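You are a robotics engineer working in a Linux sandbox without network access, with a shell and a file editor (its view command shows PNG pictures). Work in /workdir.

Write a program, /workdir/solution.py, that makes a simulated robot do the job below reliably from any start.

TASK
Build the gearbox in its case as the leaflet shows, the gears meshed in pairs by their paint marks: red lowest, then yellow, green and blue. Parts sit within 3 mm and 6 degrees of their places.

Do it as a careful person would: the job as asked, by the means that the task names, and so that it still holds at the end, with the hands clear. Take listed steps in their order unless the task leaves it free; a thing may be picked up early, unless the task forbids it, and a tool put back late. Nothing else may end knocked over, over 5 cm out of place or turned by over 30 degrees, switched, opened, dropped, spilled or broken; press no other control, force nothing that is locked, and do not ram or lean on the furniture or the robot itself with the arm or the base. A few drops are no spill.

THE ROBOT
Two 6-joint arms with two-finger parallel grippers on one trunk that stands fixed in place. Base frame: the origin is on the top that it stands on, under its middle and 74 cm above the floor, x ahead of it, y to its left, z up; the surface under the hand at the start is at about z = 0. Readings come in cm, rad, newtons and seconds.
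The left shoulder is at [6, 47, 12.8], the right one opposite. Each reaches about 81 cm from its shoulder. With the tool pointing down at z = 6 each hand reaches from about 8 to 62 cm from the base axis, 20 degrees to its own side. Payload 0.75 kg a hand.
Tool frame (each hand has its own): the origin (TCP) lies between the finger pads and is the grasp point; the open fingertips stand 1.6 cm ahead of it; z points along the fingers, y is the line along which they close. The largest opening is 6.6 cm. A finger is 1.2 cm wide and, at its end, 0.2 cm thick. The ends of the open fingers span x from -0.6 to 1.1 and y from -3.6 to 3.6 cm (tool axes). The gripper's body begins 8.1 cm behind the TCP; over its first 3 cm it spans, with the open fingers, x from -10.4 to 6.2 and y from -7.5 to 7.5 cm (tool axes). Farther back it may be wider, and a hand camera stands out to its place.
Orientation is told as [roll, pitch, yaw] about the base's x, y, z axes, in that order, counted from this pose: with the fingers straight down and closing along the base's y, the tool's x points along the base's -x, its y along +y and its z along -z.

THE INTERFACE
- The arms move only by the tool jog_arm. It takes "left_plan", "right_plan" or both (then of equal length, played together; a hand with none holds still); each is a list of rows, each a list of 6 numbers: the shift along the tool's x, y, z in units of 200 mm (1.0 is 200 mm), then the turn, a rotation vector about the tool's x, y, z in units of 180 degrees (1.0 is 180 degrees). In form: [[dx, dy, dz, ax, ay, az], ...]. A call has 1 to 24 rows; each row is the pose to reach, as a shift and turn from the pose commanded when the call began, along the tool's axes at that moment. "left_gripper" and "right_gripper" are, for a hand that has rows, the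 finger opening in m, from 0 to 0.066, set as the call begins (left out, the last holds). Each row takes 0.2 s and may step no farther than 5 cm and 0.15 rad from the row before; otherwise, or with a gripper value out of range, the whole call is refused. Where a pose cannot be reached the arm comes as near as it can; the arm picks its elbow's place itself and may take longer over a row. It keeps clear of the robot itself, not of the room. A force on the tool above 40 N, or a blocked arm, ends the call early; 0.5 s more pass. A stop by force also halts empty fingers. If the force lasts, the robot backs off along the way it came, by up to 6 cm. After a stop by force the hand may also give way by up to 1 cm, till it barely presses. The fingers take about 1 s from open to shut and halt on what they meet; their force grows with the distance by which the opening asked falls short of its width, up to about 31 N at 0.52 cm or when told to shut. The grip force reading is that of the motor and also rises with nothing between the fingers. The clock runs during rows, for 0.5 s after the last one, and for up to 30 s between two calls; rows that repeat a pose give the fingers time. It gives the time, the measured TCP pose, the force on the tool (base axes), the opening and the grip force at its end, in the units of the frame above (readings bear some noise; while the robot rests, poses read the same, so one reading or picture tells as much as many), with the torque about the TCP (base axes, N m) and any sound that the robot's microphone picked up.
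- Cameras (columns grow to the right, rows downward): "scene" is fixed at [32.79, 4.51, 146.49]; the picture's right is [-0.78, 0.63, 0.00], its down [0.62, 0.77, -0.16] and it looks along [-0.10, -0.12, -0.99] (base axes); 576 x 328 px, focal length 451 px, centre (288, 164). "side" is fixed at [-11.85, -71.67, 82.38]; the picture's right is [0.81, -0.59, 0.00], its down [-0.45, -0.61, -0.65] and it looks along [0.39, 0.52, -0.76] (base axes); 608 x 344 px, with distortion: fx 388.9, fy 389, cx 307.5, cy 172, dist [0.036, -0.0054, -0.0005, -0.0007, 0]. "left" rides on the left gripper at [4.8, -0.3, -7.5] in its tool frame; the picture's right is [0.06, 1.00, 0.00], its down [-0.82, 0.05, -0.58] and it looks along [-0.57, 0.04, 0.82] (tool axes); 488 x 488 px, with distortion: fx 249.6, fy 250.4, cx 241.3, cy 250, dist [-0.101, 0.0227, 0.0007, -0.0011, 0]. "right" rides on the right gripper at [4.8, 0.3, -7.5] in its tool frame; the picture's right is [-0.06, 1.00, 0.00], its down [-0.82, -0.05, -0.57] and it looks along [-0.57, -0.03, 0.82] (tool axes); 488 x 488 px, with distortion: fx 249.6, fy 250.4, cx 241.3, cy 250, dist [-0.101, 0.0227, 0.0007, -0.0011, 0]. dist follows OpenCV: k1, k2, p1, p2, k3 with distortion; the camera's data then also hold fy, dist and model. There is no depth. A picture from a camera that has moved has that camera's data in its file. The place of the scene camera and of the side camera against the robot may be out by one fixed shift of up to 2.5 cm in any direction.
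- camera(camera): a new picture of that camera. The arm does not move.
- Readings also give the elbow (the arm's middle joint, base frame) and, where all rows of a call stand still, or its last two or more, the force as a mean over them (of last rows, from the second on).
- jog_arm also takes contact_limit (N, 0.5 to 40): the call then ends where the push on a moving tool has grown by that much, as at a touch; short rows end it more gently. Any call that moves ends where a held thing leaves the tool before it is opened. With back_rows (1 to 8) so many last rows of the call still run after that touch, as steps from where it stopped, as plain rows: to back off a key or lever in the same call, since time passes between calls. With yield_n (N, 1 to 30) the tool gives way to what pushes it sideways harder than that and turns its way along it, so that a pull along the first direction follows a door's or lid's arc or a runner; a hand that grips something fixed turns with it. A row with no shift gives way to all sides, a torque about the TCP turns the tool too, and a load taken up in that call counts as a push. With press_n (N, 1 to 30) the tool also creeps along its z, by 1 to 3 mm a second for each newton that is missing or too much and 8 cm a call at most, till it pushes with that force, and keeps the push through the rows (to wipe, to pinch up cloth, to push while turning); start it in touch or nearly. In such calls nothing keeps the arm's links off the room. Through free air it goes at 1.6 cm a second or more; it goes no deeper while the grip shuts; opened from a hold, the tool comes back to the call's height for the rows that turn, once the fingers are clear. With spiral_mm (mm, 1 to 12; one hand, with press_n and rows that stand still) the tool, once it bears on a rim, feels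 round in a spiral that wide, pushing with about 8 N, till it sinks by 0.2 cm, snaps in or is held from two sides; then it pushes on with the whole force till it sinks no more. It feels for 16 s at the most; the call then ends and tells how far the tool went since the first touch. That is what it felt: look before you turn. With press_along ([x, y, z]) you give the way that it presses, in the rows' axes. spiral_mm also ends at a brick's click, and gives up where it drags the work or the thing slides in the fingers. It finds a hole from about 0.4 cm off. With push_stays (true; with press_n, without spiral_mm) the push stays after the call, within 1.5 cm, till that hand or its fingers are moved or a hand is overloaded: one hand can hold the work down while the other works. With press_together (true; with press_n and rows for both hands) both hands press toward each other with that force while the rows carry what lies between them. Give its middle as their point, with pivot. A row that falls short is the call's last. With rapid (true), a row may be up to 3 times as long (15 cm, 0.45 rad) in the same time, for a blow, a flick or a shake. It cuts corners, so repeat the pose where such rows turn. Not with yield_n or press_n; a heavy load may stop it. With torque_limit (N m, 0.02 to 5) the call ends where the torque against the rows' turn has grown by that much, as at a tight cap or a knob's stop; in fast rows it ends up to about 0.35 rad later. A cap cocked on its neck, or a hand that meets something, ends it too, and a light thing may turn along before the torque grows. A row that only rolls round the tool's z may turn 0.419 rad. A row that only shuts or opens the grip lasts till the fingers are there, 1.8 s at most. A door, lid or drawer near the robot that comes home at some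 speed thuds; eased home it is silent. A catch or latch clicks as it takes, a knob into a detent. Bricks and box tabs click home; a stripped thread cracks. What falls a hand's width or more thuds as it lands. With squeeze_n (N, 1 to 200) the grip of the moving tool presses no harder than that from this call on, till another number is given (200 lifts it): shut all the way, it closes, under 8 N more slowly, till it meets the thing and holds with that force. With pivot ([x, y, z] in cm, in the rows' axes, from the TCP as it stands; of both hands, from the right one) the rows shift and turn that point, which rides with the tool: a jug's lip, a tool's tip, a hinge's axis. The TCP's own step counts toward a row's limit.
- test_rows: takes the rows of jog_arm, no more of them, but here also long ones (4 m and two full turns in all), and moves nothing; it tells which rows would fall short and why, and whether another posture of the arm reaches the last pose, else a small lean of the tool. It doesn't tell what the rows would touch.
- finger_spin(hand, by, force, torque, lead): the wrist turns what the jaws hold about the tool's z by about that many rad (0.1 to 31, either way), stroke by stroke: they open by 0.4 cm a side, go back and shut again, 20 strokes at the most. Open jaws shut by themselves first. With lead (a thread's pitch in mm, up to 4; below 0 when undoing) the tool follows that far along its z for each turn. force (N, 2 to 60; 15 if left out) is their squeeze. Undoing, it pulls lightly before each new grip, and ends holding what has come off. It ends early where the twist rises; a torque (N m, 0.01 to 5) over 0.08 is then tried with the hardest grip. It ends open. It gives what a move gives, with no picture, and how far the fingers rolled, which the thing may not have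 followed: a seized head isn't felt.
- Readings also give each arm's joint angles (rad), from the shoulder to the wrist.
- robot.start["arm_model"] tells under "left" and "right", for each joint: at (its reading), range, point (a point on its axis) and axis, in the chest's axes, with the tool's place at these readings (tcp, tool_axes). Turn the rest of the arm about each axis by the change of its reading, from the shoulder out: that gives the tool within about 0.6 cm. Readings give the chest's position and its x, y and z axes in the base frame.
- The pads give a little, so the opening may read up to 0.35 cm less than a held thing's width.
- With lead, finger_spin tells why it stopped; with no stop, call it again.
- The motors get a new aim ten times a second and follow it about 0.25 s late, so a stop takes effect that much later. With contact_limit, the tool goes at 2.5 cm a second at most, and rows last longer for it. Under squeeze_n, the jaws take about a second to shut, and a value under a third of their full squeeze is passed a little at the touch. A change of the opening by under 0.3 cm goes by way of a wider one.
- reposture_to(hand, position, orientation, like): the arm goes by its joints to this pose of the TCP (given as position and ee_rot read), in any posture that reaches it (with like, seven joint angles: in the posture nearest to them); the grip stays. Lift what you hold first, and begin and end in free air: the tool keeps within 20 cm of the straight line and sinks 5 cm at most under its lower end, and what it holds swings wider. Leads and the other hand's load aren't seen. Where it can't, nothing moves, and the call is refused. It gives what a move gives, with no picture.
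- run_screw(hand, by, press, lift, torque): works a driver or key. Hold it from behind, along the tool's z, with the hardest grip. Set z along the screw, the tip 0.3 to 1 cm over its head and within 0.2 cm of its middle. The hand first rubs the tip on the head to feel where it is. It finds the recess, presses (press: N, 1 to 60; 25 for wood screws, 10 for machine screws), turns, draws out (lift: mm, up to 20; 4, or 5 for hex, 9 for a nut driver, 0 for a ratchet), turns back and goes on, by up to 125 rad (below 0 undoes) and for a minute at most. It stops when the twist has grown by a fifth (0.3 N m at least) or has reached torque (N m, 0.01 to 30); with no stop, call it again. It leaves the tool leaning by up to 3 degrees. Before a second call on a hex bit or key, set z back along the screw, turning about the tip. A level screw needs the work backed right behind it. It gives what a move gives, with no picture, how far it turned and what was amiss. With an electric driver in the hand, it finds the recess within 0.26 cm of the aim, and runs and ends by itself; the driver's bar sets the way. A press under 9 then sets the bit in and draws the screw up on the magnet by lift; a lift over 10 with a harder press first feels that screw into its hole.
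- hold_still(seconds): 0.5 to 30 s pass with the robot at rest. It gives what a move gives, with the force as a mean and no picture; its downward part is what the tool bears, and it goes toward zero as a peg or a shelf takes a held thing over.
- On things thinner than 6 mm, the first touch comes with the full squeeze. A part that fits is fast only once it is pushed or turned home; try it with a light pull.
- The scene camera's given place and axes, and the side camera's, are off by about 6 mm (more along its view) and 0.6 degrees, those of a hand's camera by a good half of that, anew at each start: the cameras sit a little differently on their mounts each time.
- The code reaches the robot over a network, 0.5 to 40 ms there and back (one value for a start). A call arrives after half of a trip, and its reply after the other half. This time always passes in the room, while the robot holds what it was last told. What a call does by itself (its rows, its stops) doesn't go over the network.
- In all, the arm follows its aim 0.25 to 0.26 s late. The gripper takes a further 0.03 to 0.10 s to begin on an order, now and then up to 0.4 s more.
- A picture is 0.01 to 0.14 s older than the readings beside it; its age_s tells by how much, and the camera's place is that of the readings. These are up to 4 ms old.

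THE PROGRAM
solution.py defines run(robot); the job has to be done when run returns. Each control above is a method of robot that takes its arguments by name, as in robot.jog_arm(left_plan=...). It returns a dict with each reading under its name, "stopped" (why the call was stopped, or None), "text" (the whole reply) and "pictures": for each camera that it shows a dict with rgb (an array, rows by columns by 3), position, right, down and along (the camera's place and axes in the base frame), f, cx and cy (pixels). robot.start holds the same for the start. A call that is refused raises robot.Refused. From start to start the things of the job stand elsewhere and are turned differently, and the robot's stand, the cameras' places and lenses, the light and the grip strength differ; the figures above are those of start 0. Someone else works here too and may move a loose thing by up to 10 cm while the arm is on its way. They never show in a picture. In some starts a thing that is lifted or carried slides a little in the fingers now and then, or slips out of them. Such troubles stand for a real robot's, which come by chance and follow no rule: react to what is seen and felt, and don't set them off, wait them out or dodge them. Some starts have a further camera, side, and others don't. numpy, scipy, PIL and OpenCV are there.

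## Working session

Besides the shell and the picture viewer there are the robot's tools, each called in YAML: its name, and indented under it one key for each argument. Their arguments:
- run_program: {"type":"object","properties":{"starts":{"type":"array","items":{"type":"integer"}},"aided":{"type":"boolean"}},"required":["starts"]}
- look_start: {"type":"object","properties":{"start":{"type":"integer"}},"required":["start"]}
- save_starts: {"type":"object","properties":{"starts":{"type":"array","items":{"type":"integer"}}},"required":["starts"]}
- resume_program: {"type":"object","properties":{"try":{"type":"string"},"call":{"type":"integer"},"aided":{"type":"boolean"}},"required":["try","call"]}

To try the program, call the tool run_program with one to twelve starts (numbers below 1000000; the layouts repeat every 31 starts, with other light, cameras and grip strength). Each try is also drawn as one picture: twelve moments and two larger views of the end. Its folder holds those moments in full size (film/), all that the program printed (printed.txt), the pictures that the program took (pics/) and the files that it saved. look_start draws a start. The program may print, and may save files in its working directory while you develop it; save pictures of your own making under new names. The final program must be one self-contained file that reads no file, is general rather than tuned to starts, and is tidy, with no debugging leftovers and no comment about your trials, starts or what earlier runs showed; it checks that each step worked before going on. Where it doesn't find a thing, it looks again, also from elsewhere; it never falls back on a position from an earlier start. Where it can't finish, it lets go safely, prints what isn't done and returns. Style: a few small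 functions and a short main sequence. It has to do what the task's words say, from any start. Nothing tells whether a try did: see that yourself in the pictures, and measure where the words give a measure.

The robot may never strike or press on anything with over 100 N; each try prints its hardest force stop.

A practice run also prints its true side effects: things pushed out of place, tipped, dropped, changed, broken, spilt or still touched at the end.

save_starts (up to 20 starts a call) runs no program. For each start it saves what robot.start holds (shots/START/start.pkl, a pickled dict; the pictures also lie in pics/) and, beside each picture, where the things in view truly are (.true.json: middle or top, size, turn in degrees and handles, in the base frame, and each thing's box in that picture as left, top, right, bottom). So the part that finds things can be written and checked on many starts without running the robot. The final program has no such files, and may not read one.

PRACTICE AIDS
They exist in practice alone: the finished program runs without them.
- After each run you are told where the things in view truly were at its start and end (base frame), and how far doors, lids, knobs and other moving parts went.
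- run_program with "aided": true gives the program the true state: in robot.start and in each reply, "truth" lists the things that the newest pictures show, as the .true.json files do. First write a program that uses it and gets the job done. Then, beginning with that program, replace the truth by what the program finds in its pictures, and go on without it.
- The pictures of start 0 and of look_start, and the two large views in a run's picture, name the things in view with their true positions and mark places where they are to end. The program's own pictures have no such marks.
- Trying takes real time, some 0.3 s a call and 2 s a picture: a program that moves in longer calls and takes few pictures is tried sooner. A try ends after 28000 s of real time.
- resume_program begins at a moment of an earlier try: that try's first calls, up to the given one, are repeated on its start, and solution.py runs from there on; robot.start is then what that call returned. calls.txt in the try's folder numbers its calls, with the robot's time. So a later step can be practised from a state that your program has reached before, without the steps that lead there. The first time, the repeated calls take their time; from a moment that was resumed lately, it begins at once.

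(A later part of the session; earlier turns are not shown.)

run_program:
  starts: [242,243,244,245,246,247,248,249,250,251,252,253]

```text
start 242: the program ran to its end; ended at 1148 s after 684 calls; force stops 0; side effects: none; picture: runs/040_start242/film.png
truly, at the start (base frame, cm): small ball bearing middle [17.1, 4.5, 0.6], turned 126.0 degrees; input shaft middle [54.1, 16.1, 7.0], turned -65.0 degrees; red marked input gear middle [39.9, 16.3, 0.9], turned 117.0 degrees; yellow marked input gear middle [31.8, 9.8, 0.9], turned 178.0 degrees; green marked input gear middle [40.4, 24.3, 0.9], turned -104.0 degrees; blue marked input gear middle [32.8, 26.8, 0.9], turned -174.0 degrees; small shaft washer middle [29.3, 38.8, 1.5], turned -87.0 degrees; large ball bearing middle [51.2, -48.0, 0.6], turned 88.0 degrees; output shaft middle [50.9, -12.8, 6.4], turned -101.0 degrees; red marked output gear middle [40.9, -26.6, 0.9], turned 90.0 degrees; yellow marked output gear middle [52.6, -34.6, 0.9], turned 45.0 degrees; green marked output gear middle [22.9, -3.9, 0.9], turned -127.0 degrees; blue marked output gear middle [40.6, -16.5, 0.9], turned -77.0 degrees; large shaft washer middle [28.9, -27.4, 1.5], turned -52.0 degrees; selector drum middle [40.1, 46.4, 5.1], turned 167.0 degrees; bearing plate middle [15.0, -13.6, 0.5], turned 81.0 degrees
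truly, at the end (base frame, cm): small ball bearing middle [42.0, 2.2, 4.7], turned 135.0 degrees; input shaft middle [42.0, 2.2, 8.4], turned -97.0 degrees; red marked input gear middle [42.0, 2.2, 6.1], turned 130.0 degrees; yellow marked input gear middle [42.0, 2.2, 7.8], turned 100.0 degrees; green marked input gear middle [42.0, 2.2, 9.5], turned -141.0 degrees; blue marked input gear middle [42.0, 2.2, 11.2], turned 178.0 degrees; small shaft washer middle [42.0, 2.2, 12.1], turned 12.0 degrees; large ball bearing middle [42.0, -2.2, 4.7], turned 143.0 degrees; output shaft middle [42.0, -2.2, 7.8], turned -96.0 degrees; red marked output gear middle [42.0, -2.2, 6.1], turned 98.0 degrees; yellow marked output gear middle [42.0, -2.2, 7.8], turned 97.0 degrees; green marked output gear middle [42.0, -2.2, 9.5], turned -130.0 degrees; blue marked output gear middle [42.0, -2.2, 11.2], turned -65.0 degrees; large shaft washer middle [42.0, -2.2, 12.1], turned 180.0 degrees; selector drum middle [47.6, 0.8, 8.2], turned 131.0 degrees; bearing plate middle [44.7, 0.0, 12.6], turned -90.0 degrees
The gearbox is built.

start 243: the program ran to its end; ended at 1144 s after 678 calls; force stops 0; side effects: none; picture: runs/040_start243/film.png
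truly, at the start (base frame, cm): small ball bearing middle [53.0, 48.5, 0.6], turned 152.0 degrees; input shaft middle [58.9, 20.1, 7.0], turned -81.0 degrees; red marked input gear middle [23.9, 1.3, 0.9], turned 53.0 degrees; yellow marked input gear middle [31.9, 3.6, 0.9], turned -124.0 degrees; green marked input gear middle [42.7, 16.3, 0.9], turned 73.0 degrees; blue marked input gear middle [18.8, 11.5, 0.9], turned 118.0 degrees; small shaft washer middle [44.2, 41.5, 1.5], turned -81.0 degrees; large ball bearing middle [50.3, -49.9, 0.6], turned -80.0 degrees; output shaft middle [47.2, -21.5, 6.4], turned -107.0 degrees; red marked output gear middle [31.3, -26.0, 0.9], turned -2.0 degrees; yellow marked output gear middle [46.8, -30.8, 0.9], turned 104.0 degrees; green marked output gear middle [29.5, -16.2, 0.9], turned 73.0 degrees; blue marked output gear middle [50.8, -11.3, 0.9], turned 5.0 degrees; large shaft washer middle [41.3, -41.9, 1.5], turned -125.0 degrees; selector drum middle [23.3, 35.6, 5.1], turned 179.0 degrees; bearing plate middle [23.7, -46.5, 0.5], turned -11.0 degrees
truly, at the end (base frame, cm): small ball bearing middle [42.0, 2.2, 4.7], turned 94.0 degrees; input shaft middle [42.0, 2.2, 8.4], turned -110.0 degrees; red marked input gear middle [42.0, 2.2, 6.1], turned 60.0 degrees; yellow marked input gear middle [42.0, 2.3, 7.8], turned 155.0 degrees; green marked input gear middle [42.0, 2.3, 9.5], turned 65.0 degrees; blue marked input gear middle [42.0, 2.3, 11.2], turned 143.0 degrees; small shaft washer middle [42.0, 2.3, 12.1], turned -1.0 degrees; large ball bearing middle [42.0, -2.2, 4.7], turned -22.0 degrees; output shaft middle [42.0, -2.2, 7.8], turned -92.0 degrees; red marked output gear middle [42.0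, -2.1, 6.1], turned -15.0 degrees; yellow marked output gear middle [42.0, -2.1, 7.8], turned 128.0 degrees; green marked output gear middle [42.0, -2.1, 9.5], turned 74.0 degrees; blue marked output gear middle [42.0, -2.1, 11.2], turned -36.0 degrees; large shaft washer middle [42.0, -2.1, 12.1], turned 180.0 degrees; selector drum middle [47.6, 0.8, 8.2], turned 129.0 degrees; bearing plate middle [44.7, 0.0, 12.6], turned -90.0 degrees
The gearbox is built.

start 244: the program ran to its end; ended at 1232 s after 738 calls; force stops 0; side effects: none; picture: runs/040_start244/film.png
truly, at the start (base frame, cm): small ball bearing middle [15.5, -4.5, 0.6], turned 97.0 degrees; input shaft middle [41.9, 7.8, 7.0], turned -101.0 degrees; red marked input gear middle [30.5, 0.1, 0.9], turned 19.0 degrees; yellow marked input gear middle [26.2, 7.2, 0.9], turned -64.0 degrees; green marked input gear middle [32.9, 14.8, 0.9], turned -106.0 degrees; blue marked input gear middle [24.1, 16.5, 0.9], turned 121.0 degrees; small shaft washer middle [25.8, 26.5, 1.5], turned -81.0 degrees; large ball bearing middle [25.5, -44.4, 0.6], turned 144.0 degrees; output shaft middle [44.2, -27.5, 6.4], turned -95.0 degrees; red marked output gear middle [10.7, -30.7, 0.9], turned -150.0 degrees; yellow marked output gear middle [34.6, -39.2, 0.9], turned -104.0 degrees; green marked output gear middle [20.6, -19.1, 0.9], turned -145.0 degrees; blue marked output gear middle [46.3, -16.8, 0.9], turned -95.0 degrees; large shaft washer middle [38.3, -56.3, 1.5], turned -75.0 degrees; selector drum middle [39.9, -5.2, 5.1], turned 126.0 degrees; bearing plate middle [57.6, -48.2, 0.5], turned -44.0 degrees
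truly, at the end (base frame, cm): small ball bearing middle [32.0, -12.8, 4.7], turned 61.0 degrees; input shaft middle [32.0, -12.8, 8.4], turned 158.0 degrees; red marked input gear middle [32.0, -12.8, 6.1], turned 45.0 degrees; yellow marked input gear middle [32.0, -12.7, 7.8], turned 140.0 degrees; green marked input gear middle [32.0, -12.7, 9.5], turned -75.0 degrees; blue marked input gear middle [32.0, -12.7, 11.2], turned 131.0 degrees; small shaft washer middle [32.0, -12.7, 12.1], turned 0.0 degrees; large ball bearing middle [32.0, -17.2, 4.7], turned -178.0 degrees; output shaft middle [32.0, -17.2, 7.8], turned -82.0 degrees; red marked output gear middle [32.0, -17.2, 6.1], turned 45.0 degrees; yellow marked output gear middle [32.0, -17.2, 7.8], turned -62.0 degrees; green marked output gear middle [32.0, -17.2, 9.5], turned -62.0 degrees; blue marked output gear middle [32.0, -17.2, 11.2], turned -152.0 degrees; large shaft washer middle [32.0, -17.1, 12.1], turned 3.0 degrees; selector drum middle [37.6, -14.2, 8.2], turned 69.0 degrees; bearing plate middle [34.7, -15.0, 12.6], turned -90.0 degrees
The gearbox is built.

start 245: the program ran to its end; ended at 1984 s after 1172 calls; force stops 0; side effects: none; picture: runs/040_start245/film.png
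truly, at the start (base frame, cm): small ball bearing middle [11.2, 18.1, 0.6], turned 47.0 degrees; input shaft middle [41.9, -3.6, 7.0], turned -58.0 degrees; red marked input gear middle [31.6, 4.5, 0.9], turned -170.0 degrees; yellow marked input gear middle [16.6, -6.7, 0.9], turned 74.0 degrees; green marked input gear middle [22.3, 14.1, 0.9], turned -84.0 degrees; blue marked input gear middle [9.5, 6.0, 0.9], turned -8.0 degrees; small shaft washer middle [34.5, 16.2, 1.5], turned -87.0 degrees; large ball bearing middle [42.9, -56.3, 0.6], turned -107.0 degrees; output shaft middle [44.2, -29.7, 6.4], turned -57.0 degrees; red marked output gear middle [25.2, -36.2, 0.9], turned -9.0 degrees; yellow marked output gear middle [41.1, -46.2, 0.9], turned -169.0 degrees; green marked output gear middle [21.3, -25.2, 0.9], turned 106.0 degrees; blue marked output gear middle [31.8, -28.3, 0.9], turned 165.0 degrees; large shaft washer middle [22.5, -47.7, 1.5], turned -86.0 degrees; selector drum middle [24.5, 31.6, 5.1], turned 92.0 degrees; bearing plate middle [55.0, -51.3, 0.5], turned -149.0 degrees
truly, at the end (base frame, cm): small ball bearing middle [32.0, -12.8, 4.7], turned 49.0 degrees; input shaft middle [32.0, -12.7, 8.4], turned -50.0 degrees; red marked input gear middle [32.0, -12.8, 6.1], turned 94.0 degrees; yellow marked input gear middle [32.0, -12.7, 7.8], turned 83.0 degrees; green marked input gear middle [32.0, -12.7, 9.5], turned -78.0 degrees; blue marked input gear middle [32.1, -12.7, 11.2], turned -97.0 degrees; small shaft washer middle [32.1, -12.6, 12.1], turned -125.0 degrees; large ball bearing middle [32.0, -17.2, 4.7], turned -38.0 degrees; output shaft middle [31.9, -17.2, 7.8], turned -39.0 degrees; red marked output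 gear middle [31.9, -17.2, 6.1], turned 15.0 degrees; yellow marked output gear middle [31.9, -17.2, 7.8], turned -124.0 degrees; green marked output gear middle [31.8, -17.2, 9.5], turned 164.0 degrees; blue marked output gear middle [31.8, -17.2, 11.2], turned 160.0 degrees; large shaft washer middle [33.2, -12.9, 13.7], turned -102.0 degrees; selector drum middle [24.5, 31.6, 5.1], turned 92.0 degrees; bearing plate middle [55.0, -51.3, 0.5], turned -149.0 degrees
The small shaft washer: it does not go home.
The large shaft washer: it does not go home.
The large shaft washer: it is not in the fingers as it should be.
Stopped, as the large shaft washer could not be fitted. Not built in: large shaft washer, selector drum, bearing plate.

start 246: the program ran to its end; ended at 1109 s after 662 calls; force stops 0; side effects: none; picture: runs/040_start246/film.png
truly, at the start (base frame, cm): small ball bearing middle [55.3, 30.4, 0.6], turned -85.0 degrees; input shaft middle [50.3, 0.3, 7.0], turned -67.0 degrees; red marked input gear middle [38.6, 8.2, 0.9], turned -24.0 degrees; yellow marked input gear middle [22.4, -3.6, 0.9], turned -13.0 degrees; green marked input gear middle [27.4, 12.2, 0.9], turned 5.0 degrees; blue marked input gear middle [13.5, -0.5, 0.9], turned 75.0 degrees; small shaft washer middle [36.9, 32.6, 1.5], turned -125.0 degrees; large ball bearing middle [49.1, -38.3, 0.6], turned -64.0 degrees; output shaft middle [51.0, -27.5, 6.4], turned -92.0 degrees; red marked output gear middle [24.6, -38.4, 0.9], turned 65.0 degrees; yellow marked output gear middle [36.5, -40.8, 0.9], turned 163.0 degrees; green marked output gear middle [34.6, -27.8, 0.9], turned -85.0 degrees; blue marked output gear middle [50.9, -17.5,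 0.9], turned 165.0 degrees; large shaft washer middle [25.9, -51.1, 1.5], turned -67.0 degrees; selector drum middle [22.4, 22.2, 5.1], turned -144.0 degrees; bearing plate middle [57.7, -49.4, 0.5], turned -127.0 degrees
truly, at the end (base frame, cm): input shaft middle [37.0, -7.8, 8.4], turned -123.0 degrees; red marked input gear middle [37.0, -7.8, 6.1], turned -21.0 degrees; yellow marked input gear middle [37.0, -7.8, 7.8], turned -70.0 degrees; green marked input gear middle [37.0, -7.8, 9.5], turned 22.0 degrees; blue marked input gear middle [37.0, -7.8, 11.2], turned 40.0 degrees; small shaft washer middle [37.0, -7.8, 12.1], turned -1.0 degrees; large ball bearing middle [37.0, -12.2, 4.7], turned -21.0 degrees; output shaft middle [37.0, -12.2, 7.8], turned -68.0 degrees; red marked output gear middle [37.0, -12.2, 6.1], turned 33.0 degrees; yellow marked output gear middle [37.0, -12.2, 7.8], turned -147.0 degrees; green marked output gear middle [37.0, -12.2, 9.5], turned -62.0 degrees; blue marked output gear middle [37.0, -12.2, 11.2], turned 138.0 degrees; large shaft washer middle [37.0, -12.2, 12.1], turned 1.0 degrees; selector drum middle [42.6, -9.2, 8.2], turned -97.0 degrees; bearing plate middle [39.7, -10.0, 12.6], turned -91.0 degrees; washer rest middle [25.9, -51.1, 0.7], turned -67.0 degrees
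The gearbox is built.

start 247: the program ran to its end; ended at 1258 s after 738 calls; force stops 0; side effects: none; picture: runs/040_start247/film.png
truly, at the start (base frame, cm): small ball bearing middle [19.1, 42.2, 0.6], turned -60.0 degrees; input shaft middle [36.5, 15.4, 7.0], turned -87.0 degrees; red marked input gear middle [18.4, 10.4, 0.9], turned 140.0 degrees; yellow marked input gear middle [15.4, 3.3, 0.9], turned -46.0 degrees; green marked input gear middle [20.3, 22.5, 0.9], turned 111.0 degrees; blue marked input gear middle [11.8, 26.2, 0.9], turned 34.0 degrees; small shaft washer middle [30.4, 43.5, 1.5], turned -114.0 degrees; large ball bearing middle [8.9, -11.6, 0.6], turned 34.0 degrees; output shaft middle [40.3, -18.1, 6.4], turned -99.0 degrees; red marked output gear middle [11.0, -34.4, 0.9], turned 126.0 degrees; yellow marked output gear middle [33.2, -30.4, 0.9], turned 164.0 degrees; green marked output gear middle [0.8, -15.7, 0.9], turned 90.0 degrees; blue marked output gear middle [21.2, -18.7, 0.9], turned 38.0 degrees; large shaft washer middle [32.5, -41.5, 1.5], turned -116.0 degrees; selector drum middle [28.5, 20.7, 5.1], turned -94.0 degrees; bearing plate middle [54.3, -36.5, 0.5], turned -44.0 degrees
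truly, at the end (base frame, cm): small ball bearing middle [27.0, 2.2, 4.7], turned 38.0 degrees; input shaft middle [27.0, 2.3, 8.4], turned -105.0 degrees; red marked input gear middle [27.0, 2.3, 6.1], turned 69.0 degrees; yellow marked input gear middle [27.0, 2.3, 7.8], turned -130.0 degrees; green marked input gear middle [27.0, 2.3, 9.5], turned 78.0 degrees; blue marked input gear middle [27.0, 2.4, 11.2], turned 38.0 degrees; small shaft washer middle [27.0, 2.3, 12.1], turned -170.0 degrees; large ball bearing middle [27.0, -2.2, 4.7], turned 14.0 degrees; output shaft middle [27.0, -2.1, 7.8], turned -71.0 degrees; red marked output gear middle [27.0, -2.1, 6.1], turned -31.0 degrees; yellow marked output gear middle [27.0, -2.1, 7.8], turned -145.0 degrees; green marked output gear middle [27.0, -2.1, 9.5], turned 63.0 degrees; blue marked output gear middle [27.0, -2.1, 11.2], turned 47.0 degrees; large shaft washer middle [27.0, -2.1, 12.1], turned 14.0 degrees; selector drum middle [32.6, 0.8, 8.2], turned 92.0 degrees; bearing plate middle [29.7, 0.1, 12.6], turned -91.0 degrees
The large ball bearing: it is no longer to be seen where it was.
The green marked output gear: the right arm was stopped (stopped in row 5 (right hand): the held thing left the tool; the commanded pose is now the measured one).
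The gearbox is built.

start 248: the program ran to its end; ended at 1370 s after 813 calls; force stops 0; side effects: none; picture: runs/040_start248/film.png
truly, at the start (base frame, cm): small ball bearing middle [20.1, 4.8, 0.6], turned 76.0 degrees; input shaft middle [40.7, 5.2, 7.0], turned -89.0 degrees; red marked input gear middle [19.2, -3.1, 0.9], turned -32.0 degrees; yellow marked input gear middle [18.2, 16.2, 0.9], turned -136.0 degrees; green marked input gear middle [25.8, 21.5, 0.9], turned 75.0 degrees; blue marked input gear middle [7.8, 21.5, 0.9], turned -61.0 degrees; small shaft washer middle [26.4, 32.8, 1.5], turned -92.0 degrees; large ball bearing middle [20.3, -54.0, 0.6], turned 87.0 degrees; output shaft middle [33.0, -28.9, 6.4], turned -89.0 degrees; red marked output gear middle [15.9, -34.8, 0.9], turned 20.0 degrees; yellow marked output gear middle [28.4, -39.9, 0.9], turned 45.0 degrees; green marked output gear middle [14.1, -23.6, 0.9], turned 168.0 degrees; blue marked output gear middle [24.2, -21.2, 0.9], turned 103.0 degrees; large shaft washer middle [42.3, -52.6, 1.5], turned -99.0 degrees; selector drum middle [32.7, 9.6, 5.1], turned 167.0 degrees; bearing plate middle [46.3, -38.0, 0.5], turned 122.0 degrees
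truly, at the end (base frame, cm): small ball bearing middle [32.0, -7.8, 4.7], turned 65.0 degrees; input shaft middle [32.0, -7.8, 8.4], turned -115.0 degrees; red marked input gear middle [32.0, -7.8, 6.1], turned -68.0 degrees; yellow marked input gear middle [32.0, -7.8, 7.8], turned -93.0 degrees; green marked input gear middle [32.0, -7.8, 9.5], turned 115.0 degrees; blue marked input gear middle [32.0, -7.8, 11.2], turned 1.0 degrees; small shaft washer middle [32.0, -7.8, 12.1], turned -22.0 degrees; large ball bearing middle [32.0, -12.2, 4.7], turned -163.0 degrees; output shaft middle [32.0, -12.2, 7.8], turned -68.0 degrees; red marked output gear middle [32.0, -12.2, 6.1], turned -135.0 degrees; yellow marked output gear middle [32.0, -12.2, 7.8], turned 85.0 degrees; green marked output gear middle [32.0, -12.2, 9.5], turned 153.0 degrees; blue marked output gear middle [32.0, -12.1, 11.2], turned 149.0 degrees; selector drum middle [37.6, -9.2, 8.2], turned -92.0 degrees; bearing plate middle [34.7, -10.0, 12.6], turned -91.0 degrees; washer rest middle [26.4, 32.8, 0.7], turned -92.0 degrees
The yellow marked input gear: it is not in the fingers as it should be.
The blue marked output gear: the right arm was stopped (stopped in row 11 (right hand): the held thing left the tool; the commanded pose is now the measured one).
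The gearbox is built.

start 249: the program ran to its end; ended at 1115 s after 671 calls; force stops 0; side effects: none; picture: runs/040_start249/film.png
truly, at the start (base frame, cm): small ball bearing middle [30.7, 28.2, 0.6], turned -133.0 degrees; input shaft middle [46.7, 26.8, 7.0], turned -99.0 degrees; red marked input gear middle [21.8, 10.3, 0.9], turned -119.0 degrees; yellow marked input gear middle [12.5, 27.6, 0.9], turned -95.0 degrees; green marked input gear middle [38.9, 34.0, 0.9], turned -79.0 degrees; blue marked input gear middle [28.0, 35.3, 0.9], turned 171.0 degrees; small shaft washer middle [28.0, 46.3, 1.5], turned -97.0 degrees; large ball bearing middle [54.3, -35.3, 0.6], turned -167.0 degrees; output shaft middle [49.1, -18.9, 6.4], turned -88.0 degrees; red marked output gear middle [27.0, -28.1, 0.9], turned -165.0 degrees; yellow marked output gear middle [39.7, -26.2, 0.9], turned 67.0 degrees; green marked output gear middle [20.7, -4.2, 0.9], turned 16.0 degrees; blue marked output gear middle [43.1, -10.6, 0.9], turned -54.0 degrees; large shaft washer middle [28.7, -36.8, 1.5], turned -60.0 degrees; selector drum middle [21.4, 3.5, 5.1], turned 124.0 degrees; bearing plate middle [46.5, -46.6, 0.5], turned 1.0 degrees
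truly, at the end (base frame, cm): small ball bearing middle [37.0, 7.2, 4.7], turned -143.0 degrees; input shaft middle [37.0, 7.2, 8.4], turned -130.0 degrees; red marked input gear middle [37.0, 7.2, 6.1], turned -116.0 degrees; yellow marked input gear middle [37.0, 7.2, 7.8], turned -83.0 degrees; green marked input gear middle [37.0, 7.2, 9.5], turned -157.0 degrees; blue marked input gear middle [36.9, 7.2, 11.2], turned 141.0 degrees; small shaft washer middle [37.0, 7.2, 12.1], turned -165.0 degrees; large ball bearing middle [37.0, 2.8, 4.7], turned -117.0 degrees; output shaft middle [37.0, 2.8, 7.8], turned -69.0 degrees; red marked output gear middle [37.0, 2.8, 6.1], turned -170.0 degrees; yellow marked output gear middle [37.0, 2.8, 7.8], turned 93.0 degrees; green marked output gear middle [37.0, 2.8, 9.5], turned 20.0 degrees; blue marked output gear middle [37.0, 2.8, 11.2], turned -88.0 degrees; large shaft washer middle [37.0, 2.8, 12.1], turned 178.0 degrees; selector drum middle [42.6, 5.8, 8.2], turned 158.0 degrees; bearing plate middle [39.7, 5.0, 12.6], turned -89.0 degrees
The gearbox is built.

start 250: the program ran to its end; ended at 1095 s after 667 calls; force stops 0; side effects: none; picture: runs/040_start250/film.png
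truly, at the start (base frame, cm): small ball bearing middle [29.1, 54.8, 0.6], turned 49.0 degrees; input shaft middle [41.9, 18.8, 7.0], turned -98.0 degrees; red marked input gear middle [23.3, 16.5, 0.9], turned 27.0 degrees; yellow marked input gear middle [20.2, 25.4, 0.9], turned 103.0 degrees; green marked input gear middle [32.7, 27.2, 0.9], turned -70.0 degrees; blue marked input gear middle [14.0, 33.2, 0.9], turned -53.0 degrees; small shaft washer middle [28.3, 41.9, 1.5], turned -102.0 degrees; large ball bearing middle [34.3, -42.9, 0.6], turned -152.0 degrees; output shaft middle [45.9, -8.9, 6.4], turned -90.0 degrees; red marked output gear middle [10.4, -6.4, 0.9], turned -5.0 degrees; yellow marked output gear middle [26.5, -22.1, 0.9], turned -79.0 degrees; green marked output gear middle [21.2, -13.4, 0.9], turned 112.0 degrees; blue marked output gear middle [33.0, -9.6, 0.9], turned -26.0 degrees; large shaft washer middle [34.0, -31.3, 1.5], turned -61.0 degrees; selector drum middle [27.7, 34.6, 5.1], turned 125.0 degrees; bearing plate middle [15.4, -30.0, 0.5], turned -165.0 degrees
truly, at the end (base frame, cm): small ball bearing middle [32.0, 7.2, 4.7], turned -33.0 degrees; input shaft middle [32.0, 7.2, 8.4], turned -134.0 degrees; red marked input gear middle [32.0, 7.2, 6.1], turned -56.0 degrees; yellow marked input gear middle [32.0, 7.2, 7.8], turned 95.0 degrees; green marked input gear middle [32.0, 7.2, 9.5], turned -138.0 degrees; blue marked input gear middle [32.0, 7.2, 11.2], turned 102.0 degrees; small shaft washer middle [32.0, 7.2, 12.1], turned -170.0 degrees; large ball bearing middle [32.0, 2.8, 4.7], turned -93.0 degrees; output shaft middle [32.0, 2.8, 7.8], turned -68.0 degrees; red marked output gear middle [32.0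, 2.8, 6.1], turned -64.0 degrees; yellow marked output gear middle [32.0, 2.8, 7.8], turned -58.0 degrees; green marked output gear middle [32.0, 2.8, 9.5], turned 114.0 degrees; blue marked output gear middle [32.0, 2.8, 11.2], turned -21.0 degrees; large shaft washer middle [32.0, 2.8, 12.1], turned -170.0 degrees; selector drum middle [37.6, 5.8, 8.2], turned 107.0 degrees; bearing plate middle [34.7, 4.9, 12.6], turned -90.0 degrees
The gearbox is built.

start 251: the program ran to its end; ended at 1181 s after 700 calls; force stops 0; side effects: none; picture: runs/040_start251/film.png
truly, at the start (base frame, cm): small ball bearing middle [25.3, 11.9, 0.6], turned 147.0 degrees; input shaft middle [52.2, 21.1, 7.0], turned -79.0 degrees; red marked input gear middle [39.6, 27.4, 0.9], turned -135.0 degrees; yellow marked input gear middle [15.9, 14.4, 0.9], turned -110.0 degrees; green marked input gear middle [29.2, 34.6, 0.9], turned 1.0 degrees; blue marked input gear middle [22.0, 36.1, 0.9], turned -75.0 degrees; small shaft washer middle [38.1, 36.4, 1.5], turned -104.0 degrees; large ball bearing middle [45.1, -18.2, 0.6], turned 18.0 degrees; output shaft middle [54.7, -10.2, 6.4], turned -87.0 degrees; red marked output gear middle [17.2, -25.0, 0.9], turned 51.0 degrees; yellow marked output gear middle [33.6, -22.9, 0.9], turned -59.0 degrees; green marked output gear middle [22.5, -2.6, 0.9], turned -140.0 degrees; blue marked output gear middle [37.3, -10.8, 0.9], turned -22.0 degrees; large shaft washer middle [42.1, -25.8, 1.5], turned -90.0 degrees; selector drum middle [65.5, 49.6, 5.1], turned -77.0 degrees; bearing plate middle [68.8, -22.9, 0.5], turned 111.0 degrees
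truly, at the end (base frame, cm): small ball bearing middle [42.0, 12.2, 4.7], turned 156.0 degrees; input shaft middle [42.0, 12.2, 8.4], turned -125.0 degrees; red marked input gear middle [42.0, 12.2, 6.1], turned -142.0 degrees; yellow marked input gear middle [42.0, 12.2, 7.8], turned -95.0 degrees; green marked input gear middle [42.0, 12.2, 9.5], turned -64.0 degrees; blue marked input gear middle [42.0, 12.2, 11.2], turned -102.0 degrees; small shaft washer middle [42.0, 12.2, 12.1], turned -180.0 degrees; large ball bearing middle [42.0, 7.8, 4.7], turned 17.0 degrees; output shaft middle [42.0, 7.8, 7.8], turned -56.0 degrees; red marked output gear middle [42.0, 7.8, 6.1], turned -4.0 degrees; yellow marked output gear middle [42.0, 7.8, 7.8], turned 29.0 degrees; green marked output gear middle [42.0, 7.8, 9.5], turned -158.0 degrees; blue marked output gear middle [42.0, 7.8, 11.2], turned -55.0 degrees; large shaft washer middle [42.0, 7.8, 12.1], turned 171.0 degrees; selector drum middle [47.6, 10.8, 8.2], turned -56.0 degrees; bearing plate middle [44.7, 9.9, 12.6], turned -90.0 degrees
The gearbox is built.

start 252: the program ran to its end; ended at 1257 s after 739 calls; force stops 0; side effects: none; picture: runs/040_start252/film.png
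truly, at the start (base frame, cm): small ball bearing middle [26.1, 36.6, 0.6], turned -21.0 degrees; input shaft middle [40.9, 11.7, 7.0], turned -97.0 degrees; red marked input gear middle [22.5, 16.5, 0.9], turned 30.0 degrees; yellow marked input gear middle [12.3, 13.2, 0.9], turned 9.0 degrees; green marked input gear middle [27.2, 24.6, 0.9], turned 85.0 degrees; blue marked input gear middle [3.2, 25.8, 0.9], turned 107.0 degrees; small shaft washer middle [34.3, 26.7, 1.5], turned -86.0 degrees; large ball bearing middle [0.7, -16.7, 0.6], turned -107.0 degrees; output shaft middle [43.3, -20.1, 6.4], turned -91.0 degrees; red marked output gear middle [21.9, -33.3, 0.9], turned 163.0 degrees; yellow marked output gear middle [34.1, -31.6, 0.9], turned -57.0 degrees; green marked output gear middle [19.7, -13.1, 0.9], turned -15.0 degrees; blue marked output gear middle [34.1, -20.3, 0.9], turned -132.0 degrees; large shaft washer middle [23.8, -47.1, 1.5], turned -54.0 degrees; selector drum middle [53.5, 28.9, 5.1], turned -124.0 degrees; bearing plate middle [43.3, -44.4, 0.5], turned -13.0 degrees
truly, at the end (base frame, cm): small ball bearing middle [32.0, -2.8, 4.7], turned -68.0 degrees; input shaft middle [32.0, -2.7, 8.4], turned -129.0 degrees; red marked input gear middle [32.0, -2.7, 6.1], turned 43.0 degrees; yellow marked input gear middle [32.0, -2.7, 7.8], turned 39.0 degrees; green marked input gear middle [32.0, -2.7, 9.5], turned 2.0 degrees; blue marked input gear middle [32.0, -2.7, 11.2], turned 123.0 degrees; small shaft washer middle [32.0, -2.7, 12.1], turned -8.0 degrees; large ball bearing middle [32.0, -7.2, 4.7], turned -150.0 degrees; output shaft middle [32.0, -7.1, 7.8], turned -74.0 degrees; red marked output gear middle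 [32.0, -7.2, 6.1], turned -171.0 degrees; yellow marked output gear middle [32.1, -7.1, 7.8], turned -27.0 degrees; green marked output gear middle [32.1, -7.1, 9.5], turned 38.0 degrees; blue marked output gear middle [32.1, -7.1, 11.2], turned -123.0 degrees; large shaft washer middle [32.1, -7.1, 12.1], turned -13.0 degrees; selector drum middle [37.6, -4.2, 8.2], turned 179.0 degrees; bearing plate middle [34.7, -5.0, 12.6], turned -90.0 degrees
The large shaft washer: it does not go home.
The gearbox is built.

start 253: the program ran to its end; ended at 1261 s after 746 calls; force stops 0; side effects: none; picture: runs/040_start253/film.png
truly, at the start (base frame, cm): small ball bearing middle [19.1, 36.9, 0.6], turned 98.0 degrees; input shaft middle [45.3, 26.4, 7.0], turned -72.0 degrees; red marked input gear middle [44.7, 16.4, 0.9], turned 37.0 degrees; yellow marked input gear middle [26.4, 13.4, 0.9], turned 137.0 degrees; green marked input gear middle [24.9, 24.9, 0.9], turned -117.0 degrees; blue marked input gear middle [9.6, 22.9, 0.9], turned -90.0 degrees; small shaft washer middle [38.0, 36.6, 1.5], turned -110.0 degrees; large ball bearing middle [19.7, -30.7, 0.6], turned 88.0 degrees; output shaft middle [48.8, -20.0, 6.4], turned -110.0 degrees; red marked output gear middle [18.2, -22.6, 0.9], turned -92.0 degrees; yellow marked output gear middle [30.5, -19.0, 0.9], turned -137.0 degrees; green marked output gear middle [21.9, 3.8, 0.9], turned -165.0 degrees; blue marked output gear middle [45.5, -3.1, 0.9], turned -89.0 degrees; large shaft washer middle [33.2, -33.8, 1.5], turned -102.0 degrees; selector drum middle [49.4, 46.9, 1.9], turned -6.0 degrees; bearing plate middle [48.0, -32.8, 0.5], turned -152.0 degrees
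truly, at the end (base frame, cm): small ball bearing middle [37.0, 7.2, 4.7], turned 44.0 degrees; input shaft middle [37.0, 7.2, 8.4], turned -110.0 degrees; red marked input gear middle [37.0, 7.2, 6.1], turned 72.0 degrees; yellow marked input gear middle [36.9, 7.2, 7.8], turned 67.0 degrees; green marked input gear middle [36.9, 7.2, 9.5], turned -136.0 degrees; blue marked input gear middle [36.9, 7.2, 11.2], turned -64.0 degrees; small shaft washer middle [36.9, 7.2, 12.1], turned -179.0 degrees; large ball bearing middle [37.0, 2.8, 4.7], turned 98.0 degrees; output shaft middle [37.0, 2.8, 7.8], turned -79.0 degrees; red marked output gear middle [37.0, 2.8, 6.1], turned -138.0 degrees; yellow marked output gear middle [37.0, 2.8, 7.8], turned -123.0 degrees; green marked output gear middle [37.0, 2.8, 9.5], turned -116.0 degrees; blue marked output gear middle [36.9, 2.8, 11.2], turned -123.0 degrees; large shaft washer middle [37.0, 2.8, 12.1], turned -180.0 degrees; selector drum middle [42.6, 5.8, 8.2], turned 164.0 degrees; bearing plate middle [39.7, 4.9, 12.6], turned -90.0 degrees
The red marked output gear: it is no longer to be seen where it was.
The gearbox is built.
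```

```bash
cd /workdir/runs/040_start245; ls; ls pics | wc -l; ls pics | sed -n '1,6p'; head -5 calls.txt; cat pics/$(ls pics | grep json | sed -n 100p); sed -n '545,700p' calls.txt | cut -c1-150 | awk '{printf "%s | ", $0} END {print ""}' | cut -c1-6000
```

```text
calls.txt
film
film.png
pics
printed.txt
solution.py
618
000_left.json
000_left.png
000_right.json
000_right.png
000_scene.json
000_scene.png
1 1.4 s jog_arm
2 2.9 s jog_arm
3 2.9 s camera
4 6.3 s jog_arm
5 6.3 s camera
{"position": [43.23, -23.63, 26.7], "right": [0.0279, -0.9995, 0.0082], "down": [-0.809, -0.0178, 0.5876], "along": [-0.5872, -0.0231, -0.8091], "f": 249.6, "cx": 241.3, "cy": 250.0, "fy": 250.4, "dist": [-0.101, 0.0227, 0.0007, -0.0011, 0], "model": "radial", "age_s": 0.018}545 888.5 s jog_arm | 546 890.6 s jog_arm | 547 890.7 s camera | 548 892.9 s jog_arm | 549 895.0 s jog_arm | 550 897.1 s jog_arm | 551 898.2 s jog_arm | 552 899.8 s jog_arm | 553 899.8 s camera | 554 904.6 s jog_arm | 555 904.6 s camera | 556 906.0 s jog_arm | 557 908.1 s jog_arm | 558 910.2 s jog_arm | 559 912.4 s jog_arm | 560 914.5 s jog_arm | 561 916.8 s jog_arm | 562 918.9 s jog_arm | 563 921.1 s jog_arm | 564 923.2 s jog_arm | 565 925.3 s jog_arm | 566 927.4 s jog_arm | 567 929.5 s jog_arm | 568 931.9 s jog_arm | 569 934.0 s jog_arm | 570 936.4 s jog_arm | 571 937.1 s jog_arm | 572 938.1 s jog_arm | 573 938.1 s camera | 574 939.1 s jog_arm | 575 940.2 s jog_arm | 576 944.0 s jog_arm | 577 944.9 s jog_arm | 578 947.0 s jog_arm | 579 949.1 s jog_arm | 580 951.3 s jog_arm | 581 953.4 s jog_arm | 582 955.5 s jog_arm | 583 957.6 s jog_arm | 584 959.8 s jog_arm | 585 961.9 s jog_arm | 586 964.0 s jog_arm | 587 964.7 s jog_arm | 588 965.6 s jog_arm | 589 967.1 s jog_arm | 590 972.6 s jog_arm | 591 975.1 s jog_arm | 592 980.0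 s jog_arm | 593 981.0 s jog_arm | 594 981.0 s camera | 595 982.4 s jog_arm | 596 984.5 s jog_arm | 597 986.6 s jog_arm | 598 986.6 s camera | 599 987.4 s jog_arm | 600 989.5 s jog_arm | 601 989.5 s camera | 602 991.8 s jog_arm | 603 993.9 s jog_arm | 604 996.0 s jog_arm | 605 997.1 s jog_arm | 606 998.6 s jog_arm | 607 998.6 s camera | 608 1002.6 s jog_arm | 609 1002.6 s camera | 610 1004.0 s jog_arm | 611 1006.1 s jog_arm | 612 1008.3 s jog_arm | 613 1010.4 s jog_arm | 614 1012.6 s jog_arm | 615 1014.7 s jog_arm | 616 1016.8 s jog_arm | 617 1019.0 s jog_arm | 618 1021.1 s jog_arm | 619 1023.2 s jog_arm | 620 1025.3 s jog_arm | 621 1027.4 s jog_arm | 622 1029.5 s jog_arm | 623 1031.7 s jog_arm | 624 1033.8 s jog_arm | 625 1035.9 s jog_arm | 626 1036.6 s jog_arm | 627 1037.6 s jog_arm | 628 1039.1 s jog_arm | 629 1039.1 s camera | 630 1043.6 s jog_arm | 631 1044.5 s jog_arm | 632 1044.5 s camera | 633 1045.9 s jog_arm | 634 1048.0 s jog_arm | 635 1050.2 s jog_arm | 636 1050.2 s camera | 637 1051.0 s jog_arm | 638 1053.1 s jog_arm | 639 1055.2 s jog_arm | 640 1057.3 s jog_arm | 641 1057.3 s camera | 642 1059.5 s jog_arm | 643 1061.7 s jog_arm | 644 1062.8 s jog_arm | 645 1064.3 s jog_arm | 646 1064.3 s camera | 647 1069.4 s jog_arm | 648 1069.4 s camera | 649 1070.6 s jog_arm | 650 1072.7 s jog_arm | 651 1074.8 s jog_arm | 652 1076.9 s jog_arm | 653 1079.0 s jog_arm | 654 1081.2 s jog_arm | 655 1083.3 s jog_arm | 656 1085.4 s jog_arm | 657 1087.5 s jog_arm | 658 1089.7 s jog_arm | 659 1091.8 s jog_arm | 660 1093.9 s jog_arm | 661 1096.0 s jog_arm | 662 1098.2 s jog_arm | 663 1100.3 s jog_arm | 664 1102.4 s jog_arm | 665 1103.1 s jog_arm | 666 1104.2 s jog_arm | 667 1104.2 s camera | 668 1105.2 s jog_arm | 669 1106.3 s jog_arm | 670 1110.5 s jog_arm | 671 1111.4 s jog_arm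 | 672 1113.5 s jog_arm | 673 1115.7 s jog_arm | 674 1117.8 s jog_arm | 675 1119.9 s jog_arm | 676 1122.0 s jog_arm | 677 1124.2 s jog_arm | 678 1126.3 s jog_arm | 679 1127.0 s jog_arm | 680 1127.9 s jog_arm | 681 1129.4 s jog_arm | 682 1133.3 s jog_arm | 683 1134.2 s jog_arm | 684 1134.2 s camera | 685 1135.4 s jog_arm | 686 1137.6 s jog_arm | 687 1137.6 s camera | 688 1139.8 s jog_arm | 689 1141.9 s jog_arm | 690 1144.0 s jog_arm | 691 1145.6 s jog_arm | 692 1147.2 s jog_arm | 693 1147.2 s camera | 694 1152.2 s jog_arm | 695 1152.2 s camera | 696 1153.5 s jog_arm | 697 1155.6 s jog_arm | 698 1157.7 s jog_arm | 699 1159.8 s jog_arm | 700 1162.0 s jog_arm | 
```

```bash
cd /workdir/dev; cat common.py mont.py; ls /workdir/runs/040_start245/pics | grep png | sed -n '105,150p' | tr '\n' ' '; awk '$4=="camera"{n++; if ($1>500 && $1<790) printf "%d:%d ", n, $1}' /workdir/runs/040_start245/calls.txt
```

```text
import json,glob,pickle,numpy as np
def truth(s):
    T={}
    for f in glob.glob(f'/workdir/shots/{s}/pics/*.true.json'):
        for t in json.load(open(f))['things']:
            T[t['name']]=t
    return T
def start(s): return pickle.load(open(f'/workdir/shots/{s}/start.pkl','rb'))
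import cv2
np.set_printoptions(precision=3,suppress=True,linewidth=200)
def proj(p,X):
    d=np.asarray(X,float)-p['position']; z=d@p['along']; x=(d@p['right'])/z; y=(d@p['down'])/z
    k=p.get('dist',np.zeros(5)); r=x*x+y*y; g=1+k[0]*r+k[1]*r*r
    x,y=x*g+2*k[2]*x*y+k[3]*(r+2*x*x),y*g+k[2]*(r+2*y*y)+2*k[3]*x*y
    return np.stack([p['cx']+p['f']*x,p['cy']+p.get('fy',p['f'])*y],-1)
def log(run): return pickle.load(open(sorted(glob.glob(f'/workdir/runs/{run}*/log.pkl'),key=len)[0],'rb'))
def mont(ims,cols,out='/workdir/pics/a.png',labels=None):
    h=max(i.shape[0] for i in ims);w=max(i.shape[1] for i in ims)
    ims=[cv2.copyMakeBorder(np.ascontiguousarray(i),0,h-i.shape[0],0,w-i.shape[1],0) for i in ims]
    if labels is not None:
        for i,l in zip(ims,labels): cv2.putText(i,str(l),(2,12),0,0.45,(255,255,0),1)
    while len(ims)%cols: ims.append(np.zeros_like(ims[0]))
    cv2.imwrite(out,np.vstack([np.hstack(ims[i:i+cols]) for i in range(0,len(ims),cols)])[...,::-1])
def crop(im,u,half,sc):
    M=np.array([[sc,0,-(u[0]-half)*sc],[0,sc,-(u[1]-half)*sc]],float)
    return cv2.warpAffine(im,M,(int(2*half*sc),)*2,flags=cv2.INTER_CUBIC)
def plot(panels,out='/workdir/pics/a.png',W=1500,H=190):
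    ims=[]
    for name,ys in panels:
        im=np.full((H,W,3),255,np.uint8); lo=min(np.nanmin(y) for y in ys); hi=max(np.nanmax(y) for y in ys)+1e-9; n=max(len(y) for y in ys)
        fy=lambda v:int(H-8-(v-lo)/(hi-lo)*(H-16)); fx=lambda k:int(45+k*(W-55)/n)
        st=10**np.floor(np.log10((hi-lo)/3)); st*= 1 if (hi-lo)/st<9 else 2 if (hi-lo)/st<18 else 5
        for v in np.arange(np.ceil(lo/st)*st,hi,st): cv2.line(im,(40,fy(v)),(W,fy(v)),(220,220,220)); cv2.putText(im,f'{v:.3g}',(0,fy(v)+4),0,0.4,(0,0,0))
        for k in range(0,n,10): cv2.line(im,(fx(k),0),(fx(k),H),(220,220,220)); cv2.putText(im,str(k),(fx(k),H-2),0,0.3,(0,0,0))
        for y,c in zip(ys,[(200,0,0),(0,120,255),(0,160,0),(160,0,160)]):
            p=np.array([(fx(k),fy(v)) for k,v in enumerate(y) if np.isfinite(v)]); cv2.polylines(im,[p],False,c)
            for u in p: cv2.circle(im,tuple(map(int,u)),2,c,-1)
        cv2.putText(im,name,(50,14),0,0.5,(0,0,0)); cv2.line(im,(0,0),(W,0),(0,0,0)); ims.append(im)
    cv2.imwrite(out,np.vstack(ims))
import sys,cv2,numpy as np,os
# usage: mont.py out cols scale files... [crop=x0,y0,x1,y1]
out,cols,sc=sys.argv[1],int(sys.argv[2]),float(sys.argv[3])
fs=[a for a in sys.argv[4:] if not a.startswith('crop=')]
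crop=[list(map(int,a[5:].split(','))) for a in sys.argv[4:] if a.startswith('crop=')]
ims=[]
for f in fs:
    i=cv2.imread(f)
    if crop: c=crop[0]; i=i[c[1]:c[3],c[0]:c[2]]
    i=cv2.resize(i,None,fx=sc,fy=sc,interpolation=cv2.INTER_CUBIC if sc>1 else cv2.INTER_AREA)
    cv2.putText(i,os.path.basename(f)[:-4],(2,12),0,0.45,(0,255,255),1)
    ims.append(i)
h=max(i.shape[0] for i in ims);w=max(i.shape[1] for i in ims)
ims=[cv2.copyMakeBorder(i,0,h-i.shape[0],0,w-i.shape[1],0) for i in ims]
while len(ims)%cols: ims.append(np.zeros_like(ims[0]))
cv2.imwrite(out,np.vstack([np.hstack(ims[i:i+cols]) for i in range(0,len(ims),cols)]))
1158_left.png 1161_left.png 1164_left.png 1167_left.png 116_right.png 1173_right.png 1176_right.png 1179_right.png 1182_right.png 1185_right.png 1188_right.png 118_right.png 1191_right.png 1195_right.png 1198_right.png 1201_right.png 1204_right.png 1207_right.png 1211_right.png 1214_right.png 1219_left.png 1222_left.png 1225_left.png 1228_left.png 122_right.png 1231_left.png 1234_left.png 1237_left.png 128_right.png 133_right.png 137_right.png 139_right.png 158_right.png 163_right.png 166_right.png 170_right.png 174_right.png 177_right.png 181_right.png 184_right.png 200_right.png 205_right.png 209_right.png 212_right.png 215_right.png 218_right.png 117:504 118:507 119:512 120:515 121:518 122:520 123:538 124:543 125:547 126:553 127:555 128:573 129:594 130:598 131:601 132:607 133:609 134:629 135:632 136:636 137:641 138:646 139:648 140:667 141:684 142:687 143:693 144:695 145:715 146:718 147:721 148:724 149:727 150:730 151:733 152:737 153:740 154:743 155:746 156:749 157:752 158:755 159:760 160:763 161:766 162:769 163:772 164:775 165:778 166:782 167:785 168:788 
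```

```bash
cd /workdir/runs/040_start245/pics; ls | grep png | sort -n | awk -F_ '$1>500 && $1<830' | tr '\n' ' '; F=$(ls | grep png | sort -n | awk -F_ '$1>0' | sed -n '123,146p'); echo; echo $F; python3 /workdir/dev/mont.py /workdir/pics/a.png 6 1.3 crop=140,130,340,330 $F
```

```text
501_right.png 521_right.png 524_right.png 528_right.png 532_right.png 535_right.png 537_right.png 554_right.png 557_right.png 562_right.png 565_right.png 568_right.png 571_right.png 589_right.png 595_left.png 599_left.png 605_left.png 607_left.png 626_left.png 648_right.png 652_right.png 655_right.png 661_right.png 663_right.png 684_right.png 687_right.png 691_right.png 696_right.png 701_right.png 703_right.png 723_right.png 740_right.png 743_right.png 750_right.png 752_right.png 772_right.png 775_right.png 778_right.png 781_right.png 784_right.png 787_right.png 790_right.png 795_right.png 798_right.png 801_right.png 804_right.png 807_right.png 810_right.png 813_right.png 818_right.png 821_right.png 825_right.png 828_right.png 
589_right.png 595_left.png 599_left.png 605_left.png 607_left.png 626_left.png 648_right.png 652_right.png 655_right.png 661_right.png 663_right.png 684_right.png 687_right.png 691_right.png 696_right.png 701_right.png 703_right.png 723_right.png 740_right.png 743_right.png 750_right.png 752_right.png 772_right.png 775_right.png
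```

```bash
ls -la /workdir/pics/a.png; cmp /workdir/solution.py /tmp/solution_040.py && echo same
```

```text
-rw-r--r-- 1 agent agent 2247899 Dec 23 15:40 /workdir/pics/a.png
same
```

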